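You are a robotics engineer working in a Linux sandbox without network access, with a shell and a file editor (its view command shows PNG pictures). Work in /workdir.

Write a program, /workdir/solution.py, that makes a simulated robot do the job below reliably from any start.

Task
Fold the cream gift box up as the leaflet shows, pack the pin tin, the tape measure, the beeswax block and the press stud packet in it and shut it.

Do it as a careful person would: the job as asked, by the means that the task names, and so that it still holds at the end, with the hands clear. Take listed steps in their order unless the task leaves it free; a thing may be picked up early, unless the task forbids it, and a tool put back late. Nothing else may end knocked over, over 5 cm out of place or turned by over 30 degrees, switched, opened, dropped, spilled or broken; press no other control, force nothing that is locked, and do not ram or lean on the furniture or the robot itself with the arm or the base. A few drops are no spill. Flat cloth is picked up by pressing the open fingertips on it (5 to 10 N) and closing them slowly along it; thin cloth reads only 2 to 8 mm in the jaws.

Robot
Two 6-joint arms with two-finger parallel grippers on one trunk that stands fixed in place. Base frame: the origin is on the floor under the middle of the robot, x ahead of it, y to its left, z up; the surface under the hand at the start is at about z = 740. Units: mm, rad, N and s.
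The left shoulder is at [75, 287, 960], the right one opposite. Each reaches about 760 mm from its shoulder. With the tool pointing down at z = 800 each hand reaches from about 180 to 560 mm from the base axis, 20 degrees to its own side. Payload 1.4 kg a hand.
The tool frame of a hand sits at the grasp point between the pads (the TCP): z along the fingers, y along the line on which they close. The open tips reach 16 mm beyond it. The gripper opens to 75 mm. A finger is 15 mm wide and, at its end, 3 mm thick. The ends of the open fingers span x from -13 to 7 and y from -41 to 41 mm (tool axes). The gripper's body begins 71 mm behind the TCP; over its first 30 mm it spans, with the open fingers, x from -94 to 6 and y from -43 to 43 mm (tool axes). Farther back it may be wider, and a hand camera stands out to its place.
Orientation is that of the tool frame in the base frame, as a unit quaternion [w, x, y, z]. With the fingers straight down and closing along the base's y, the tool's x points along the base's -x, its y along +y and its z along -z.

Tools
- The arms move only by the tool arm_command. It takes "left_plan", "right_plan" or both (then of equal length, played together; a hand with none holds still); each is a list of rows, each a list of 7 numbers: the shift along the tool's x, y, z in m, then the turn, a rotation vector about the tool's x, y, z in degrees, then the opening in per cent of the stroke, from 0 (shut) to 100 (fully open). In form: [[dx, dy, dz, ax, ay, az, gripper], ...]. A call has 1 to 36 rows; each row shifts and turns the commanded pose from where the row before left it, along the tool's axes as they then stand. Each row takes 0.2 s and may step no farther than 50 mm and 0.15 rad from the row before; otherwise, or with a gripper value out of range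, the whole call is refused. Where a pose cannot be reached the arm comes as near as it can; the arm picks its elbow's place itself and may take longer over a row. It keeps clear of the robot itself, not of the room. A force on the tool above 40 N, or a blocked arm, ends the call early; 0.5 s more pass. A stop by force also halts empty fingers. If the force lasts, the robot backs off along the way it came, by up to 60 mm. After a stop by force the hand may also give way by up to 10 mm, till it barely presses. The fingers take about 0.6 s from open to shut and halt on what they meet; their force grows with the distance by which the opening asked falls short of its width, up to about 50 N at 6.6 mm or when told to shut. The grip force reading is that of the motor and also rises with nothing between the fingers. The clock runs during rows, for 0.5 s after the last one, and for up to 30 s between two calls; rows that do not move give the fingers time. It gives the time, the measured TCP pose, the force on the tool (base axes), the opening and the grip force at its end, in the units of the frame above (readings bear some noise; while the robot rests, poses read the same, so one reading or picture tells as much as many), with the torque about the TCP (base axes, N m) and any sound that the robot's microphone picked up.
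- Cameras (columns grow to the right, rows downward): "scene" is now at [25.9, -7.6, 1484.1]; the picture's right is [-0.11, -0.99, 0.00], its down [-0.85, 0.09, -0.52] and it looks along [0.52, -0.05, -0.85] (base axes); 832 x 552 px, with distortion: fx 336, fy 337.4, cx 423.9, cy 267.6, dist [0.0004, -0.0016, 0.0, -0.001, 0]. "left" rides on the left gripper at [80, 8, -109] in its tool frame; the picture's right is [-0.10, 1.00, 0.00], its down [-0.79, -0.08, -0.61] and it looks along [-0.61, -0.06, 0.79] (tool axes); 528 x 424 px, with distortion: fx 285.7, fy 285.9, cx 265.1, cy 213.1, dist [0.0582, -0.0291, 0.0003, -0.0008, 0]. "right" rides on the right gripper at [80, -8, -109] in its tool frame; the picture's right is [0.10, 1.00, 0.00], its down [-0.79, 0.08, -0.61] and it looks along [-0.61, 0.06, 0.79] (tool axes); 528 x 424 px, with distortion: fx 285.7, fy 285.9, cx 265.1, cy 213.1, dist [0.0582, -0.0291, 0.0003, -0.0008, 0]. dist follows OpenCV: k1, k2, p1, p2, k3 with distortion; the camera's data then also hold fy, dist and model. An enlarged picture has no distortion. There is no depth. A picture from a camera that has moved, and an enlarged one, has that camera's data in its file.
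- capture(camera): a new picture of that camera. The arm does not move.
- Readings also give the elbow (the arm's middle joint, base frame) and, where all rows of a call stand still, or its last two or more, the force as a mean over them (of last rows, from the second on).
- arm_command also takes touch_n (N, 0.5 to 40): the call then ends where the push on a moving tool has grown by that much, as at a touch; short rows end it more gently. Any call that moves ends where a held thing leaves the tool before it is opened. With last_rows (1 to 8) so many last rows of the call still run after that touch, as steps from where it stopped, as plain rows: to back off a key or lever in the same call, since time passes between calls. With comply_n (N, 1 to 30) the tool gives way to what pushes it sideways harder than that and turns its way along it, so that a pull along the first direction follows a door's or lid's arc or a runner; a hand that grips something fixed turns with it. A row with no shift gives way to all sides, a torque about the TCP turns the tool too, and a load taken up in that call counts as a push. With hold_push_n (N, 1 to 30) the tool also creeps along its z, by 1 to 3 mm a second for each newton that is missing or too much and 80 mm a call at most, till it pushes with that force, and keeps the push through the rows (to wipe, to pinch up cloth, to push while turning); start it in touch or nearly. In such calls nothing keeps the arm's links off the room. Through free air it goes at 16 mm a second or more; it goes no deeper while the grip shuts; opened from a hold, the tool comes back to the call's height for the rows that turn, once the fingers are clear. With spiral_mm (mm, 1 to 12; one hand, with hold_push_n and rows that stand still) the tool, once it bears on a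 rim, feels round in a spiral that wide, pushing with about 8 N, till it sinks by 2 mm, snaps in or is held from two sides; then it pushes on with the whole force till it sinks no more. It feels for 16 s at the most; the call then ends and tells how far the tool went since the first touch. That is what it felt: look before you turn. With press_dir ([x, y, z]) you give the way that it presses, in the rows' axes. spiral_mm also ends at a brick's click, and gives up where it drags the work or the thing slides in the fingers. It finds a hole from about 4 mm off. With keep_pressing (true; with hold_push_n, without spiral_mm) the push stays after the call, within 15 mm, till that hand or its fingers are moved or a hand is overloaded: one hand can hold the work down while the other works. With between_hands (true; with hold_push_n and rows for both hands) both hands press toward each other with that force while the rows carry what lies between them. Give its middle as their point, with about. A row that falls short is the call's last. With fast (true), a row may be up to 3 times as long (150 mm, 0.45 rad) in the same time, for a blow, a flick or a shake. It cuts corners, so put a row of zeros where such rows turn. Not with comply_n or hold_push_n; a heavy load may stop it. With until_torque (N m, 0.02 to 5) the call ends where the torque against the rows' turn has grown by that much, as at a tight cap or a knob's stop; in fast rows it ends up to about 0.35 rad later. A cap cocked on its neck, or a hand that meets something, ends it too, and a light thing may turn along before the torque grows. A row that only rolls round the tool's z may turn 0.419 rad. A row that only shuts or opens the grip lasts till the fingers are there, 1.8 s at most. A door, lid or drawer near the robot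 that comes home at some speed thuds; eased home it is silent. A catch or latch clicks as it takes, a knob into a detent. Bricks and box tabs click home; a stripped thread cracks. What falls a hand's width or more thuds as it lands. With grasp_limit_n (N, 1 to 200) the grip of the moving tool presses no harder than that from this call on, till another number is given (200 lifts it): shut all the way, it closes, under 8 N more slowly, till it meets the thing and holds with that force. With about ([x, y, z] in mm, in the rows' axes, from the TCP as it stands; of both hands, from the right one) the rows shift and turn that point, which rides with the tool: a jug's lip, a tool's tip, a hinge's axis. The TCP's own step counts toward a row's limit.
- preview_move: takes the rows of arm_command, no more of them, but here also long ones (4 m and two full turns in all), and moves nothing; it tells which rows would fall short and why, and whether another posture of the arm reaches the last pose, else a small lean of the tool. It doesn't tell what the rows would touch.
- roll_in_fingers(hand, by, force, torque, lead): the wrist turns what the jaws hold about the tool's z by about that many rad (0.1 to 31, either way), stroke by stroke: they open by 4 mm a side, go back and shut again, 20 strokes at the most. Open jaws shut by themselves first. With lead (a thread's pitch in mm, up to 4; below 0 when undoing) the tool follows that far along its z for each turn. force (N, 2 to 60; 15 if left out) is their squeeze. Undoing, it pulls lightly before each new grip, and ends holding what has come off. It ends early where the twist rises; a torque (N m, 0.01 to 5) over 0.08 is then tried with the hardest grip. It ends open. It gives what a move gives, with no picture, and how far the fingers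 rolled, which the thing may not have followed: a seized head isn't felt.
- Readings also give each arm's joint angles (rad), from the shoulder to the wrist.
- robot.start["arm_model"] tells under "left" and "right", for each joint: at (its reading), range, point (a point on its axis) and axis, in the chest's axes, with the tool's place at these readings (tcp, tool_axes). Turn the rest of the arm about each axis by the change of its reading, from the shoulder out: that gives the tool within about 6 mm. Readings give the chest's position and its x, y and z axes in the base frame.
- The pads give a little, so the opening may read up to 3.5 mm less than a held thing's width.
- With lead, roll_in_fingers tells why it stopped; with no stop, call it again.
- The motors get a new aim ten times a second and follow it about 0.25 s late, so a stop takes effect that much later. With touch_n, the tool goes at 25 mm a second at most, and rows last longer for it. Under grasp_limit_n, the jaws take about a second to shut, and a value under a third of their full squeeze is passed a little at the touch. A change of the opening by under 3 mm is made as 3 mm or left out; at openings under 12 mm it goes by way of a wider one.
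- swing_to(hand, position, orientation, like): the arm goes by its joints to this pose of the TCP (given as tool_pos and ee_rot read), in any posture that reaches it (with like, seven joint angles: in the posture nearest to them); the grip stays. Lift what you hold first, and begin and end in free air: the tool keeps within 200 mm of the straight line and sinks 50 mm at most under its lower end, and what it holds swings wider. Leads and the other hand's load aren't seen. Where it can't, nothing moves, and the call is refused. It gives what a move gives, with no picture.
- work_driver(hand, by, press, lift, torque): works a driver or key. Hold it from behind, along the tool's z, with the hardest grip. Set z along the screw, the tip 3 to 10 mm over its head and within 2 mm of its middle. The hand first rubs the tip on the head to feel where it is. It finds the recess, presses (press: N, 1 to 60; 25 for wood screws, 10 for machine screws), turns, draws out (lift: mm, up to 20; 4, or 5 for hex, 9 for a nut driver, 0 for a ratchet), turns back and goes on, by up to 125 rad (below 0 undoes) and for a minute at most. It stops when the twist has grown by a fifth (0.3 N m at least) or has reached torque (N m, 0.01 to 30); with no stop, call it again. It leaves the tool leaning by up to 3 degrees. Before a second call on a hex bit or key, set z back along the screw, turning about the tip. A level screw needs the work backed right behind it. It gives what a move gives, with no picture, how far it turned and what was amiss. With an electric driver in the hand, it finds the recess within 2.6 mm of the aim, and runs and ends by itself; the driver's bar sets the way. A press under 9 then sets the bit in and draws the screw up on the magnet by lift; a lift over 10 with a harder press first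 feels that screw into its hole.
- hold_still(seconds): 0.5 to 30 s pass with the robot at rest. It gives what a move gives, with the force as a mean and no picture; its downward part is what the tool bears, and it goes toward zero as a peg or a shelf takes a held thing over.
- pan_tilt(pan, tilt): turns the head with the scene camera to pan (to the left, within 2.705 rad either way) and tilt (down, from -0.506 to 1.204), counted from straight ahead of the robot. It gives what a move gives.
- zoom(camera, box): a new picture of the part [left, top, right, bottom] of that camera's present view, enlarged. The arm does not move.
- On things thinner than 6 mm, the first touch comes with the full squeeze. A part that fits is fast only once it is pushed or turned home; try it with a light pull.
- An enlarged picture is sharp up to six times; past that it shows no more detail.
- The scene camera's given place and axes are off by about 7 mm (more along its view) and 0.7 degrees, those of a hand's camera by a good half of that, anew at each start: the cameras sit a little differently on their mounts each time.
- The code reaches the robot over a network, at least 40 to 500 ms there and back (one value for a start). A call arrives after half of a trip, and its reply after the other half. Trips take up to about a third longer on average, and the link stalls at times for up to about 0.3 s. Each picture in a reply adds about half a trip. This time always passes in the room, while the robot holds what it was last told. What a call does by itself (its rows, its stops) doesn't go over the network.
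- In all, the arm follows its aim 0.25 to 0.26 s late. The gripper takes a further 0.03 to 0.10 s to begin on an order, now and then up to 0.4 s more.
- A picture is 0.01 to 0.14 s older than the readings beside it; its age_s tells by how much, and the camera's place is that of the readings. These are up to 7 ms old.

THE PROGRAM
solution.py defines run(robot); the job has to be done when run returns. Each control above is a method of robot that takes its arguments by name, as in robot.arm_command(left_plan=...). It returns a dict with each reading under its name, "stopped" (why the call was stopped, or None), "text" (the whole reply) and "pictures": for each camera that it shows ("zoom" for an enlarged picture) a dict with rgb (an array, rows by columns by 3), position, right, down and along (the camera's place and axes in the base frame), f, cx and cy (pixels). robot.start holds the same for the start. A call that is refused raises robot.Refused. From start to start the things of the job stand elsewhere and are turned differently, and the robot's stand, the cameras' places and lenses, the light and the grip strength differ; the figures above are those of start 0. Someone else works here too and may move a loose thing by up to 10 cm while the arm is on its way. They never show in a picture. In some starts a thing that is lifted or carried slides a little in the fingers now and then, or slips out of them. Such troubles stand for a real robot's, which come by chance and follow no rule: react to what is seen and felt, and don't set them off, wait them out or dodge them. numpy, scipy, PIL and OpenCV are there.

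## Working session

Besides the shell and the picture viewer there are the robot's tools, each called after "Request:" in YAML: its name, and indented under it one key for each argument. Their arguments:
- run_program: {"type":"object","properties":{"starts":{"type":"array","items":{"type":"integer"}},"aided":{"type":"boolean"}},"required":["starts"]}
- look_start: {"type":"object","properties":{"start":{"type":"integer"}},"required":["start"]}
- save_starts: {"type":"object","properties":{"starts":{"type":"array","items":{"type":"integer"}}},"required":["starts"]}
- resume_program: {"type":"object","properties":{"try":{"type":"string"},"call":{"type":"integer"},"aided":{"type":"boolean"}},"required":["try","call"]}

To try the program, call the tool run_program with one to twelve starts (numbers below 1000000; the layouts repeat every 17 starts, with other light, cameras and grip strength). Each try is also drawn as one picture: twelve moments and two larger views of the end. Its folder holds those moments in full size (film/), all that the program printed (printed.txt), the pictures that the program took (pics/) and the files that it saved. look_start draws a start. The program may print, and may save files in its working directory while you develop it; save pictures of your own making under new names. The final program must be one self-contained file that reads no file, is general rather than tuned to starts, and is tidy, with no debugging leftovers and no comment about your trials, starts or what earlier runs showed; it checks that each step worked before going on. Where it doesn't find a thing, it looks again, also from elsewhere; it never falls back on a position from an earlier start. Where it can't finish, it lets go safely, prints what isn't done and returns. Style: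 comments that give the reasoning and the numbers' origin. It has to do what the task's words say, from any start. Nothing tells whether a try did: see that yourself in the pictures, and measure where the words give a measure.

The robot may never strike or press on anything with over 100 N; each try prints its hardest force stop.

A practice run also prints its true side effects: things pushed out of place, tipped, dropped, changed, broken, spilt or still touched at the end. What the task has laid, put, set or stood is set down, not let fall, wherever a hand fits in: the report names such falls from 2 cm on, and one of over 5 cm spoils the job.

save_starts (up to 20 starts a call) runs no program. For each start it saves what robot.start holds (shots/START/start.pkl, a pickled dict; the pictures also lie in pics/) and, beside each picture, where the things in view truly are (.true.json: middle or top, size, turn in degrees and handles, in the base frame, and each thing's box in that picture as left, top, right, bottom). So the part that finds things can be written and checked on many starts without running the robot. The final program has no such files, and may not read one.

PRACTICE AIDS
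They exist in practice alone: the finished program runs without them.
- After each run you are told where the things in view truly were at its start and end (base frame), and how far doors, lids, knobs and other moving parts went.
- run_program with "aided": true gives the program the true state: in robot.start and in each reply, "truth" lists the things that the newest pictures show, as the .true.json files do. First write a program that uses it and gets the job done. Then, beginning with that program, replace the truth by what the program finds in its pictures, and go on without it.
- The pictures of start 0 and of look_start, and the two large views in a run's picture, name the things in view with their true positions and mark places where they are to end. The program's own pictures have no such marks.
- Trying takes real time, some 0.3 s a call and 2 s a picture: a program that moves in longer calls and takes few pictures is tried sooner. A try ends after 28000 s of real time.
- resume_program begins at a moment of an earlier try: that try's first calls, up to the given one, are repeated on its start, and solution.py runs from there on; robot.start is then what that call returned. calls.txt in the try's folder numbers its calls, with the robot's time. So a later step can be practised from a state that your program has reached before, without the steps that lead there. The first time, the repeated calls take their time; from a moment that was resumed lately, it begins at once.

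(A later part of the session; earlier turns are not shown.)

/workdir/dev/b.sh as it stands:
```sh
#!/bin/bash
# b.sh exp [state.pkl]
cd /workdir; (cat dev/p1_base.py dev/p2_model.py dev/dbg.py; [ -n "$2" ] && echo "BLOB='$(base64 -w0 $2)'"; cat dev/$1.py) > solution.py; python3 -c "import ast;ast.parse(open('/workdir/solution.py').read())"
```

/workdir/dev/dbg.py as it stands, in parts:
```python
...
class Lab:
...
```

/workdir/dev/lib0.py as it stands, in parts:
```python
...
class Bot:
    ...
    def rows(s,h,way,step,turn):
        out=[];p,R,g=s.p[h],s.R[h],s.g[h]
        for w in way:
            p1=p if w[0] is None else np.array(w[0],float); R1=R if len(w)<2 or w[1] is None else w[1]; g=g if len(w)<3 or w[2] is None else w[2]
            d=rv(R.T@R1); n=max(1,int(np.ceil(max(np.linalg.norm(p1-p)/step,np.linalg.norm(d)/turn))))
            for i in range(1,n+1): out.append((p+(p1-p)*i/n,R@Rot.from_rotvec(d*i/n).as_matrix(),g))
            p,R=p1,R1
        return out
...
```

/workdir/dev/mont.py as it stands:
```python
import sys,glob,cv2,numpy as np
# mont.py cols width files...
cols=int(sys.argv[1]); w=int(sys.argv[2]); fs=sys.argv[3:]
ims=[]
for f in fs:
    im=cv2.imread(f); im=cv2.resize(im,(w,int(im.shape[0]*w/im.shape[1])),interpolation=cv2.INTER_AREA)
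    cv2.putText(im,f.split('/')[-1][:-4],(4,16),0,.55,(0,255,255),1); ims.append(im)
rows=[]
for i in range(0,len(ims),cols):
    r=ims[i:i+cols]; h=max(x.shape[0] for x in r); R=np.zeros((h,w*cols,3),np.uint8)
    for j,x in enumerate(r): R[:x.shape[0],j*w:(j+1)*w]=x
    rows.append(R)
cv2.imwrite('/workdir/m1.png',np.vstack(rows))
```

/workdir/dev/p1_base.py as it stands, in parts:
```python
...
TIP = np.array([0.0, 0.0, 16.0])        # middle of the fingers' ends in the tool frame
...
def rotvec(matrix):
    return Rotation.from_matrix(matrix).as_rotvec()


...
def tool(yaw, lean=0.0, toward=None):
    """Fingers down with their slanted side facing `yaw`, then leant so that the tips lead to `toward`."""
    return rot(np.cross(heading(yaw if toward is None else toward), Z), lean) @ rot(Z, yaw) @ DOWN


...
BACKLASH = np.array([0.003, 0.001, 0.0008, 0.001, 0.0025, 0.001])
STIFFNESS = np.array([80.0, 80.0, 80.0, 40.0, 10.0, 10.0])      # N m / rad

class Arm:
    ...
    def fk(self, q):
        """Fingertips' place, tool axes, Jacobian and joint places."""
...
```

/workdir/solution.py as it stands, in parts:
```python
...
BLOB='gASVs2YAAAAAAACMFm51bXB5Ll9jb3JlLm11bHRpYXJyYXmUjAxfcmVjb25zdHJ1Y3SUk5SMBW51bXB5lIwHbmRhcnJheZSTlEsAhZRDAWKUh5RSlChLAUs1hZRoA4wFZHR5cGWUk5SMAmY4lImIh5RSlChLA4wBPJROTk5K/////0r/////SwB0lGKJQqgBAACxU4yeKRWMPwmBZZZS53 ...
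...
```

```bash
cd /workdir; head -c 900 runs/023_start11/printed.txt; cat > dev/a8.py <<'E'
import pickle,numpy as np,sys
np.set_printoptions(precision=3,suppress=True,linewidth=200)
L=pickle.load(open(sys.argv[1],'rb'))
for h in ('left','right'):
    D=[];T=[]
    for hh,c,q,drag,F,M,(R,J) in L:
        if hh!=h: continue
        Mt=M+np.cross(-R@np.array([0,0,.016]),F)
        T.append(J[:3].T@F/1000+J[3:].T@Mt); D.append(c-q)
    D=np.array(D);T=np.array(T)
    for j in range(6):
        A=np.c_[D[:,j],np.ones(len(D))]; x=np.linalg.lstsq(A,-T[:,j],rcond=None)[0]
        print(h,j,'kp %.1f off %.2f rms %.3f range %.3f..%.3f'%(*x,np.std(A@x+T[:,j]),D[:,j].min(),D[:,j].max()))
E
python3 dev/a8.py runs/023_start11/log.pkl; ls runs/023_start11/pics runs/023_start11/film; python3 dev/mont.py 2 800 runs/023_start11/pics/*right.png runs/023_start11/pics/*zoom.png
```

```text
hold l:[-25.   72.    1.4] e[-5.   7.  -2.6] F[-6  7 29] w0  [(472.0, -11.0, 741.0, 16.0, 0)]{}
compliance [-0.2  5.   0.6]
(-128 -142.0 -1.0|0.0 -0.0) (-128 -133.5 -0.1|0.0 0.7) (-128 -133.5 3.5|0.0 4.1) (-130 -146.9 4.7|0.0 0.7) 
 (-129 -142.0 0.3|0.0 0.7) (-130 -134.0 -0.1|0.0 1.5) (-130 -134.0 3.2|0.0 4.4) (-130 -133.4 5.1|0.0 6.2) (-131 -133.0 6.8|0.0 8.5) (-127 -128.1 8.0|0.0 15.0) (-127 -120.7 8.3|0.0 19.5) (-130 -109.3 10.3|0.0 27.7)
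under r:[-132.7  -77.7   27.7] e[-4.7 -1.1 -3. ] F[-2 -1  3] w60  [(473.0, -12.0, 741.0, 16.0, 0)]{'near back ear': 29}
under r:[-131.   -68.    24.7] e[-3.  -1.5 -2.9] F[ 5 -4 -2] w60  [(473.0, -12.0, 741.0, 16.0, 0)]{'near back ear': 31}
under r:[-129.7  -62.3   24.7] e[-1.7 -2.7 -2.9] F[ 6 -4 -3] w60  [(473.0, -12.0, 741.0, 16.0, 0)]{'near back ear': 35}
under r:[-129.8  -61.5   26.7] e[-1.8 -4.  -4.9] F[ 6 -4 -7] w60  [(473.0, -12.0, 741.0, 16.0,left 0 kp 133.4 off -0.22 rms 0.218 range 0.002..0.003
left 1 kp 92.5 off -1.45 rms 0.360 range 0.020..0.114
left 2 kp 86.3 off -0.13 rms 0.260 range -0.024..0.041
left 3 kp 12.7 off 0.06 rms 0.326 range -0.026..0.102
left 4 kp 9.5 off 0.06 rms 0.093 range -0.014..0.033
left 5 kp -5.3 off -0.14 rms 0.032 range -0.016..-0.007
right 0 kp 56.2 off 0.20 rms 0.891 range -0.010..0.024
right 1 kp 0.8 off -0.28 rms 0.702 range -0.030..0.028
right 2 kp 115.2 off 0.71 rms 0.907 range -0.039..0.013
right 3 kp 6.5 off -0.07 rms 1.399 range -0.024..0.042
right 4 kp 7.0 off -0.20 rms 0.365 range -0.068..0.010
right 5 kp 11.0 off 0.01 rms 0.097 range -0.017..0.026
runs/023_start11/film:
00_40s.png
01_43s.png
02_54s.png
03_60s.png
04_66s.png
05_72s.png
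06_86s.png
07_92s.png
08_97s.png
09_102s.png
10_139s.png
11_139s.png

runs/023_start11/pics:
033_scene.json
033_scene.png
069_right.json
069_right.png
084_zoom.json
084_zoom.png
```

View /workdir/runs/023_start11/film.png

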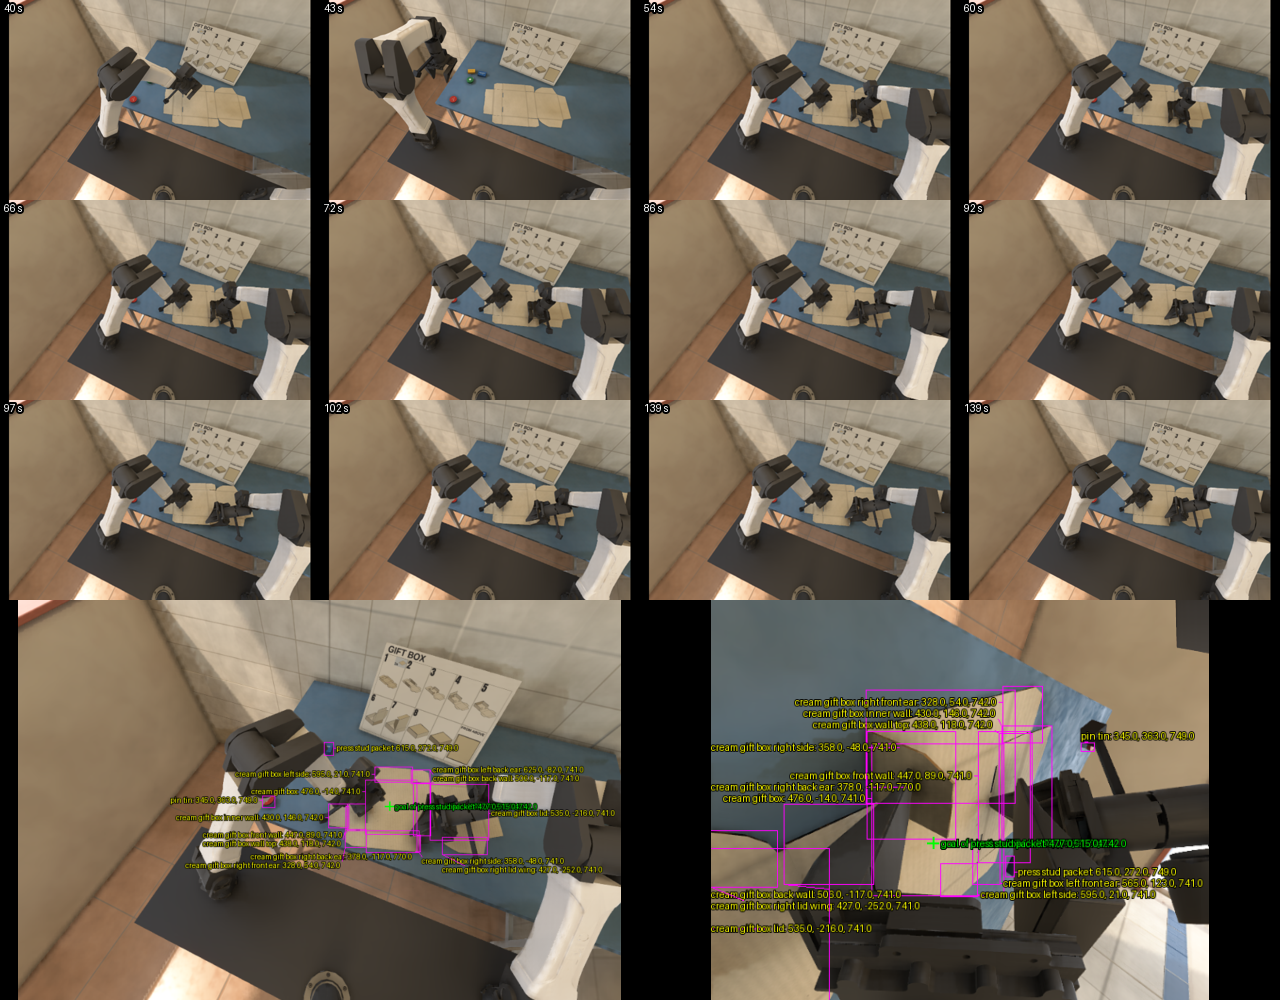

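```bash
cd /workdir; python3 - <<'E'
import pickle,numpy as np
np.set_printoptions(precision=2,suppress=True,linewidth=200)
L=pickle.load(open('runs/023_start11/log.pkl','rb'))
for h,ks in (('left',(0,1,2,3,10,28,30,32)),('right',(3,5,6,7,8,12,13,14,15,16,17,18,19,22,23,24,25,26,28,30))):
    R_=[x for x in L if x[0]==h]
    for k in ks:
        hh,c,q,drag,F,M,(R,J)=R_[k]; Mt=M+np.cross(-R@np.array([0,0,.016]),F)
        print(h[0],k,np.round((c-q)*1000).astype(int),-(J[:3].T@F/1000+J[3:].T@Mt),F,M)
E
```

```text
l 0 [  2  20 -24 -18 -14 -16] [ 0.24 -0.41 -2.16 -1.4  -0.06 -0.09] [-5.3  4.1  1.2] [0.08 0.1  0.06]
l 1 [  2  21  13 -26 -14 -13] [ 0.23  1.34  0.95  0.35 -0.08 -0.02] [0.6 0.1 3.3] [0.1  0.09 0.05]
l 2 [  3 114  41  61  32  -7] [ 0.01  9.97  3.73  1.38  0.41 -0.1 ] [-7.3  4.8 28.6] [0.11 0.   0.05]
l 3 [  3 114  39  67  33  -7] [-0.05  8.86  2.85  0.96  0.43 -0.13] [-7.8  5.  26.3] [0.12 0.07 0.04]
l 10 [  2 113  37  77  33  -7] [-0.31  8.79  2.85  1.03  0.55 -0.14] [-8.   4.5 25.9] [0.06 0.04 0.02]
l 28 [  3 108  35 100  33  -7] [ 0.37  8.26  2.78  1.1   0.26 -0.09] [-6.5  5.3 24. ] [0.04 0.04 0.04]
l 30 [  3 107  35 101  33  -7] [ 0.1   8.23  2.8   1.1   0.36 -0.1 ] [-6.7  4.7 23.9] [0.06 0.05 0.03]Traceback (most recent call last):
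  File "<stdin>", line 7, in <module>
IndexError: list index out of range
```

```bash
cd /workdir
sed -i 's/STIFFNESS = np.array(\[80.0, 80.0, 80.0, 40.0, 10.0, 10.0\])/STIFFNESS = np.array([80.0, 80.0, 80.0, 10.0, 10.0, 10.0])/' dev/p1_base.py
cat > dev/e8.py <<'E'
import re
def run(robot):
    L=Lab(robot,BLOB); A=L.A['right']
    def prev(poses):
        p0,R0=A.fk(A.command)[:2]; p0=p0-R0@TIP; rows=[]
        for p,R in poses:
            p=np.array(p,float)-R@TIP; rows.append([*map(float,R0.T@(p-p0)/1000),*map(float,np.degrees(rotvec(R0.T@R))),80.]); p0,R0=p,R
        return robot.preview_move(right_plan=rows)['text']
    first=True
    for name,R in (('yaw0',tool(0)),('yaw30',tool(30)),('yaw-30',tool(-30)),('yaw90',tool(90)),('yaw90 l20',tool(90,20,0)),('yaw90 l45',tool(90,45,0)),('yaw0 side50',tool(0,50,90)),('yaw0 l30',tool(0,30))):
        o=[]
        for y,z in ((-420,742),(-250,742),(-120,742),(-250,800)):
            xs=np.arange(440,120,-10)
            t=prev([((440,y,900),R)]+[((x,y,z),R) for x in xs])
            if first: print(t[:600]); first=False
            m=re.findall(r'[Rr]ow (\d+)[^;]*?(meet[^;,)]*|joint[^;,)]*|reach)',t); m=[k for k in m if int(k[0])>1]
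            o.append((y,z,int(xs[int(m[0][0])-2]),m[0][1][-12:]) if m else (y,z,'ok'))
        print(name,o)
E
dev/b.sh e8 runs/009_start11/state.pkl; cat dev/topview.py
```

```text
import numpy as np, cv2, pickle, json
def project(cam,P):
    d=P-np.array(cam['position']); x=d@np.array(cam['right']); y=d@np.array(cam['down']); z=d@np.array(cam['along'])
    x=x/z;y=y/z
    if 'dist' in cam:
        k1,k2,p1,p2,k3=cam['dist']; r2=x*x+y*y; g=1+k1*r2+k2*r2*r2
        x,y=x*g+2*p1*x*y+p2*(r2+2*x*x), y*g+p1*(r2+2*y*y)+2*p2*x*y
    return np.stack([cam['cx']+cam['f']*x,cam['cy']+cam.get('fy',cam['f'])*y],-1)
if __name__=='__main__':
    ims=[]
    for s in range(17):
        st=pickle.load(open(f'/workdir/shots/{s}/start.pkl','rb')); cam=st['pictures']['scene']
        X,Y=np.meshgrid(np.arange(1100,0,-3.),np.arange(700,-900,-3.),indexing='ij')
        uv=project(cam,np.stack([X,Y,X*0+740],-1)).astype(np.float32)
        im=cv2.remap(cam['rgb'],uv[...,0],uv[...,1],cv2.INTER_LINEAR)
        for x in range(200,1100,200): cv2.line(im,(0,int((1100-x)/3)),(600,int((1100-x)/3)),(255,255,0),1)
        for y in range(-600,700,300): cv2.line(im,(int((700-y)/3),0),(int((700-y)/3),600),(255,255,0),1)
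        cv2.putText(im,str(s),(5,25),0,1,(255,0,0),2)
        ims.append(im)
    ims+= [ims[0]*0]*3
    cv2.imwrite('/workdir/m1.png',np.vstack([np.hstack(ims[i*4:i*4+4]) for i in range(5)])[...,::-1])
    cam=json.load(open('/workdir/runs/002_start5/pics/008_zoom.json')); rgb=cv2.imread('/workdir/runs/002_start5/pics/008_zoom.png')
    psi=np.radians(31); U,V=np.meshgrid(np.arange(180,-180,-.4),np.arange(230,-370,-.4),indexing='ij')
    P=np.stack([445+U*np.cos(psi)-V*np.sin(psi),-65+U*np.sin(psi)+V*np.cos(psi),U*0+742],-1)
    uv=project(cam,P).astype(np.float32); im=cv2.remap(rgb,uv[...,0],uv[...,1],cv2.INTER_CUBIC)
    cv2.imwrite('/workdir/m2.png',im)
```

Request:
resume_program:
  try: "009_start11"
  call: 24
  aided: true

```text
start 11: the program ran to its end; ended at 46 s after 33 calls; force stops 0; side effects: none; picture: runs/024_start11/film.png
truly, at the start (base frame, mm): cream gift box middle [472.0, -11.0, 741.0], turned -164.0 degrees; pin tin middle [345.0, 363.0, 749.0], turned -165.0 degrees; cream gift box inside top [472.0, -12.0, 742.0], turned -164.0 degrees; tape measure middle [533.0, 329.0, 750.0], turned -32.0 degrees; beeswax block middle [611.0, 355.0, 749.0], turned 113.0 degrees; press stud packet middle [615.0, 272.0, 749.0], turned -83.0 degrees; cream gift box right side middle [353.0, -45.0, 741.0], turned to 0.0 degrees (shut 90.0, open 0.0); cream gift box right front ear middle [323.0, 57.0, 741.0], turned to -0.0 degrees (shut 90.0, open 0.0); cream gift box right back ear middle [383.0, -148.0, 741.0], turned to 0.0 degrees (shut 90.0, open 0.0); cream gift box front wall middle [442.0, 92.0, 741.0], turned to -0.0 degrees (shut 90.0, open 0.0); cream gift box wall top middle [433.0, 121.0, 741.0], turned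 to -0.0 degrees (shut 90.0, open 0.0); cream gift box inner wall middle [425.0, 149.0, 741.0], turned to -0.0 degrees (shut 90.0, open 0.0); cream gift box back wall middle [502.0, -114.0, 741.0], turned to -0.0 degrees (shut 90.0, open 0.0); cream gift box right lid wing middle [423.0, -249.0, 741.0], turned to 0.0 degrees (shut 90.0, open 0.0); cream gift box lid middle [531.0, -213.0, 741.0], turned to 0.0 degrees (shut 90.0, open 0.0); cream gift box left side middle [590.0, 24.0, 741.0], turned to 0.0 degrees (shut 90.0, open 0.0)
truly, at the end (base frame, mm): cream gift box middle [472.0, -11.0, 741.0], turned -164.0 degrees; pin tin middle [345.0, 363.0, 749.0], turned -165.0 degrees; cream gift box inside top [472.0, -12.0, 742.0], turned -164.0 degrees; tape measure middle [533.0, 329.0, 750.0], turned -32.0 degrees; beeswax block middle [611.0, 355.0, 749.0], turned 113.0 degrees; press stud packet middle [615.0, 272.0, 749.0], turned -83.0 degrees; cream gift box inner wall middle [425.0, 149.0, 741.0], turned to -0.0 degrees (shut 90.0, open 0.0); cream gift box right lid wing middle [423.0, -249.0, 741.0], turned to 0.0 degrees (shut 90.0, open 0.0); cream gift box wall top middle [433.0, 121.0, 741.0], turned to -0.0 degrees (shut 90.0, open 0.0); cream gift box front wall middle [442.0, 92.0, 741.0], turned to -0.0 degrees (shut 90.0, open 0.0); cream gift box lid flap middle [559.0, -308.0, 741.0], turned to -0.0 degrees (shut 90.0, open 0.0); cream gift box right front ear middle [323.0, 57.0, 741.0], turned to -0.0 degrees (shut 90.0, open 0.0); cream gift box left front ear middle [560.0, 126.0, 741.0], turned to -0.0 degrees (shut 90.0, open 0.0); cream gift box right back ear middle [383.0, -148.0, 741.0], turned to 0.0 degrees (shut 90.0, open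 0.0); cream gift box lid middle [531.0, -213.0, 741.0], turned to 0.0 degrees (shut 90.0, open 0.0)
truly, parts that move: cream gift box right side turns from 90 (shut) to 0 (open) degrees: 0 at the start, 0 to 0 on the way, 0 at the end; cream gift box right front ear turns from 90 (shut) to 0 (open) degrees: -0 at the start, -0 to -0 on the way, -0 at the end; cream gift box right back ear turns from 90 (shut) to 0 (open) degrees: 0 at the start, 0 to 0 on the way, 0 at the end; cream gift box front wall turns from 90 (shut) to 0 (open) degrees: -0 at the start, -0 to -0 on the way, -0 at the end; cream gift box wall top turns from 90 (shut) to 0 (open) degrees: -0 at the start, -0 to -0 on the way, -0 at the end; cream gift box inner wall turns from 90 (shut) to 0 (open) degrees: -0 at the start, -0 to -0 on the way, -0 at the end; cream gift box back wall turns from 90 (shut) to 0 (open) degrees: -0 at the start, -0 to -0 on the way, -0 at the end; cream gift box right lid wing turns from 90 (shut) to 0 (open) degrees: 0 at the start, 0 to 0 on the way, 0 at the end
right hand would fall short: row 30, 31, 32, 33 (row 30: the arm would meet the robot's body; short by 11.0 mm and 0.0 rad; no clear posture reaches the last pose from here)
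yaw0 [(-420, 742, 160, "robot's body"), (-250, 742, 200, "robot's body"), (-120, 742, 160, "robot's body"), (-250, 800, 210, "robot's body")]
yaw30 [(-420, 742, 190, "robot's body"), (-250, 742, 190, "robot's body"), (-120, 742, 190, "robot's body"), (-250, 800, 200, "robot's body")]
yaw-30 [(-420, 742, 180, "robot's body"), (-250, 742, 190, "robot's body"), (-120, 742, 190, "robot's body"), (-250, 800, 190, "robot's body")]
yaw90 [(-420, 742, 220, "robot's body"), (-250, 742, 220, "robot's body"), (-120, 742, 220, "robot's body"), (-250, 800, 210, "robot's body")]
yaw90 l20 [(-420, 742, 250, "robot's body"), (-250, 742, 250, "robot's body"), (-120, 742, 250, "robot's body"), (-250, 800, 240, "robot's body")]
yaw90 l45 [(-420, 742, 310, "robot's body"), (-250, 742, 310, "robot's body"), (-120, 742, 310, "robot's body"), (-250, 800, 280, 'the shoulder')]
yaw0 side50 [(-420, 742, 'ok'), (-250, 742, 260, "robot's body"), (-120, 742, 260, "robot's body"), (-250, 800, 190, "robot's body")]
yaw0 l30 [(-420, 742, 320, "robot's body"), (-250, 742, 320, "robot's body"), (-120, 742, 320, "robot's body"), (-250, 800, 260, "robot's body")]
```

```bash
cd /workdir; ls; ls dev; wc -l dev/*.py; cat dev/b.sh
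```

```text
dev
m1.png
m2.png
pics
runs
shots
solution.py
start0
a3.py
a4.py
a5.py
a6.py
a7.py
a8.py
b.sh
dbg.py
dry.py
e1.py
e2.py
e3.py
e4.py
e5.py
e6.py
e7.py
e8.py
geo.py
lib0.py
mont.py
p1_base.py
p2_model.py
topview.py
vis0.py
   22 dev/a3.py
   11 dev/a4.py
   30 dev/a5.py
   36 dev/a6.py
   22 dev/a7.py
   13 dev/a8.py
   68 dev/dbg.py
   16 dev/dry.py
   27 dev/e1.py
   20 dev/e2.py
   22 dev/e3.py
   20 dev/e4.py
   25 dev/e5.py
   39 dev/e6.py
   40 dev/e7.py
   18 dev/e8.py
   14 dev/geo.py
   98 dev/lib0.py
   13 dev/mont.py
  225 dev/p1_base.py
  274 dev/p2_model.py
   26 dev/topview.py
   43 dev/vis0.py
 1122 total
#!/bin/bash
# b.sh exp [state.pkl]
cd /workdir; (cat dev/p1_base.py dev/p2_model.py dev/dbg.py; [ -n "$2" ] && echo "BLOB='$(base64 -w0 $2)'"; cat dev/$1.py) > solution.py; python3 -c "import ast;ast.parse(open('/workdir/solution.py').read())"
```

```bash
cd /workdir; cat dev/p1_base.py
```

```text
from collections import namedtuple

import cv2
import numpy as np
from scipy.spatial.transform import Rotation

X, Y, Z = np.eye(3)
SIDES = ("left", "right")
DOWN = np.diag([-1.0, 1.0, -1.0])       # fingers straight down, camera toward the robot
TIP = np.array([0.0, 0.0, 16.0])        # middle of the fingers' ends in the tool frame
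TABLE_Z = 740.0


class Trouble(Exception):
    """A step did not work and could not be put right."""


def unit(v):
    return np.asarray(v, float) / np.linalg.norm(v)


def turn(vector):
    """Rotation matrix of a rotation vector in rad."""
    return cv2.Rodrigues(np.asarray(vector, float))[0]


def rot(axis, degrees):
    return turn(unit(axis) * np.radians(degrees))


def rotvec(matrix):
    return Rotation.from_matrix(matrix).as_rotvec()


def from_quat(q):
    return Rotation.from_quat([q[1], q[2], q[3], q[0]]).as_matrix()


def heading(degrees):
    return np.array([np.cos(np.radians(degrees)), np.sin(np.radians(degrees)), 0.0])


def tool(yaw, lean=0.0, toward=None):
    """Fingers down with their slanted side facing `yaw`, then leant so that the tips lead to `toward`."""
    return rot(np.cross(heading(yaw if toward is None else toward), Z), lean) @ rot(Z, yaw) @ DOWN


# ---------------------------------------------------------------- arms

# A way point: where the fingertips truly go, the opening in mm and the force that they exert there.
Way = namedtuple("Way", "p R grip push", defaults=(None, None, None))

JOINTS = [0, 1, 3, 4, 5, 6]             # the third of the seven listed joints is fixed
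# Dry friction keeps each joint this far (rad) behind its command, and the gears have this much play.
DEAD_BAND = np.array([0.006, 0.024, 0.016, 0.015, 0.014, 0.012])
BACKLASH = np.array([0.003, 0.001, 0.0008, 0.001, 0.0025, 0.001])
STIFFNESS = np.array([80.0, 80.0, 80.0, 10.0, 10.0, 10.0])      # N m / rad


class Arm:
    """Kinematics of one arm, and the command that its joints hold."""

    def __init__(self, start, side):
        model = start["arm_model"][side]
        chest = np.array(start["chest position"])
        self.side = side
        self.q0 = np.array(model["at"])[JOINTS]
        self.limits = np.array(model["range"])[JOINTS]
        self.points = np.array(model["point"])[JOINTS] + chest
        self.axes = np.array([unit(a) for a in np.array(model["axis"])[JOINTS]])
        self.R0 = Rotation.from_matrix(np.array(model["tool_axes"]).T).as_matrix()
        self.tip0 = np.array(model["tcp"]) + chest + self.R0 @ TIP
        self.offset = np.zeros(6)       # true joint angles less the read ones, found from pictures
        self.lead = np.array([-DEAD_BAND, DEAD_BAND])   # command less reading, going down and going up
        self.grip = start[side + "_width"]
        self.read(start)
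        self.reset()

    def read(self, reply):
        q = np.array(reply[self.side + "_joint angles"])[JOINTS]
        # The tool's place is given more finely than the angles, so it refines them.
        p, R, J, _ = self.fk(q)
        miss = np.array(reply[self.side + "_tool_pos"]) + R @ TIP - p
        self.q = q + J[:3].T @ np.linalg.solve(J[:3] @ J[:3].T + 1e4 * np.eye(3), miss)
        self.width = reply[self.side + "_width"]
        self.force = np.array(reply[self.side + "_contact_force"])

    def reset(self):
        """Take the measured pose as the commanded one, as the robot does after a stop."""
        self.command = self.q.copy()
        self.aim = self.q.copy()        # the reading that is wanted, plus what the push adds
        self.drag = np.zeros(6)         # -1 .. 1: the way in which each joint last went
        self.way = Way(*self.pose(), self.grip, np.zeros(3))

    def fk(self, q):
        """Fingertips' place, tool axes, Jacobian and joint places."""
        R, t, points, axes = np.eye(3), np.zeros(3), [], []
        for point, axis, angle in zip(self.points, self.axes, q - self.q0):
            points.append(R @ point + t)
            axes.append(R @ axis)
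            step = turn(axis * angle)
            t = t + R @ (point - step @ point)
            R = R @ step
        p, points, axes = R @ self.tip0 + t, np.array(points), np.array(axes)
        return p, R @ self.R0, np.vstack([np.cross(axes, p - points).T, axes.T]), points

    def ik(self, p, R, q):
        """Joint angles for a pose, from q on, or None."""
        weight = np.array([1, 1, 1, 200, 200, 200.0])
        for _ in range(40):
            p1, R1, J, _ = self.fk(q)
            miss = np.r_[p - p1, cv2.Rodrigues(R @ R1.T)[0].ravel()] * weight
            if np.abs(miss).max() < 0.02:
                return q
            J = J * weight[:, None]
            step = np.linalg.solve(J.T @ J + 25 * np.eye(6), J.T @ miss)
            q = q + step * min(1.0, 0.4 / np.abs(step).max())
        return None

    def true_q(self, offset=None):
        return self.q + (self.offset if offset is None else offset) - BACKLASH * self.drag

    def pose(self):
        """Where the fingertips truly are."""
        return self.fk(self.true_q())[:2]

    def steps(self, ways, speed, spin):
        """The way points cut into rows of at most `speed` mm and `spin` rad."""
        rows, a = [], self.way
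        for way in ways:
            b = Way(*(old if new is None else new for old, new in zip(a, way)))
            d = rotvec(a.R.T @ b.R)
            n = int(np.ceil(max(np.linalg.norm(b.p - a.p) / speed, np.linalg.norm(d) / spin,
                                np.linalg.norm(b.push - a.push) / 5.0, 1.0)))
            rows += [Way(a.p + (b.p - a.p) * k, a.R @ turn(d * k), b.grip, a.push + (b.push - a.push) * k)
                     for k in np.arange(1, n + 1) / n]
            a = b
        return rows

    def commands(self, rows):
        """For each row (command, aim, drag): the command leads the wanted angles by the dead band."""
        out, aim, drag, q = [], self.aim, self.drag, self.aim + self.offset
        for way in rows:
            q = self.ik(way.p, way.R, q)
            if q is None:
                raise Trouble(f"the {self.side} hand cannot reach {np.round(way.p)}")
            new = q - self.offset + self.fk(q)[2][:3].T @ way.push / 1000 / STIFFNESS
            drag = np.clip(drag + (new - aim) / 0.002, -1, 1)
            aim = new
            lead = np.abs(drag) * np.where(drag > 0, self.lead[1], self.lead[0])
            command = aim + lead + BACKLASH * drag
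            if np.any(command < self.limits[:, 0]) or np.any(command > self.limits[:, 1]):
                raise Trouble(f"the {self.side} arm would pass a joint's end at {np.round(way.p)}")
            out.append((command, aim, drag))
        return out

    def row(self, q_from, q_to, grip):
        (p0, R0), (p1, R1) = self.fk(q_from)[:2], self.fk(q_to)[:2]
        shift = R0.T @ (p1 - R1 @ TIP - p0 + R0 @ TIP) / 1000
        opening = np.clip(grip / 0.75, 0, 100)
        return [float(x) for x in (*shift, *np.degrees(rotvec(R0.T @ R1)), opening)]


def row_share(row):
    """A row's size as a share of the largest allowed one (50 mm, 0.15 rad, less a margin)."""
    return max(np.linalg.norm(row[:3]) / 0.048, np.linalg.norm(row[3:6]) / 8.3)


class Rig:
    """Moves both hands along way points."""

    def __init__(self, robot):
        self.robot = robot
        self.arms = {side: Arm(robot.start, side) for side in SIDES}
        self.reply = robot.start

    def note(self, reply):
        self.reply = reply
        for arm in self.arms.values():
            arm.read(reply)
        return reply

    def move(self, speed=30.0, spin=0.12, rest=1, **ways):
        tracks = {side: self.arms[side].steps(w, speed, spin) for side, w in ways.items()}
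        count = max(map(len, tracks.values())) + rest
        tracks = {side: t + t[-1:] * (count - len(t)) for side, t in tracks.items()}
        plans = {side: self.arms[side].commands(t) for side, t in tracks.items()}
        rows = {side: [] for side in tracks}
        last = {side: self.arms[side].command for side in tracks}
        for i in range(count):
            # Where joints turn round, the command jumps across their dead bands: split such rows.
            parts = int(max(row_share(self.arms[s].row(last[s], plans[s][i][0], 0)) for s in tracks)) + 1
            for side in tracks:
                qs = np.linspace(last[side], plans[side][i][0], parts + 1)
                rows[side] += [self.arms[side].row(a, b, tracks[side][i].grip) for a, b in zip(qs, qs[1:])]
                last[side] = qs[-1]
        for side in tracks:
            arm = self.arms[side]
            arm.command, arm.aim, arm.drag = plans[side][-1]
            arm.way, arm.grip = tracks[side][-1], tracks[side][-1].grip
        for i in range(0, len(rows[side]), 36):
            reply = self.note(self.robot.arm_command(**{s + "_plan": r[i:i + 36] for s, r in rows.items()}))
            if reply["stopped"] or "out of reach" in reply["text"]:
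                for side in tracks:
                    self.arms[side].reset()
                raise Trouble(reply["stopped"] or [k for k in reply["text"].split("\n") if "out of reach" in k][0])

    def settle(self, *sides, within=1.0, tries=3):
        """In free air: learn the dead bands from what is left over, till the tips are where they should be."""
        for _ in range(tries):
            late = [s for s in sides
                    if np.linalg.norm(self.arms[s].pose()[0] - self.arms[s].way.p) > within]
            if not late:
                return
            for arm in (self.arms[s] for s in late):
                left_over = arm.aim - (arm.q - BACKLASH * arm.drag)
                for j in np.flatnonzero(np.abs(left_over) > 0.001):
                    if abs(arm.drag[j]) == 1:
                        k = int(arm.drag[j] > 0)
                        arm.lead[k, j] += 0.8 * left_over[j]
                    if left_over[j] * arm.drag[j] > 0 or abs(left_over[j]) > 0.003:
                        arm.drag[j] = np.sign(left_over[j])
                arm.lead = np.clip(arm.lead, [-2 * DEAD_BAND, 0.3 * DEAD_BAND], [-0.3 * DEAD_BAND, 2 * DEAD_BAND])
            self.move(rest=1, **{s: [Way(None)] for s in late})
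```

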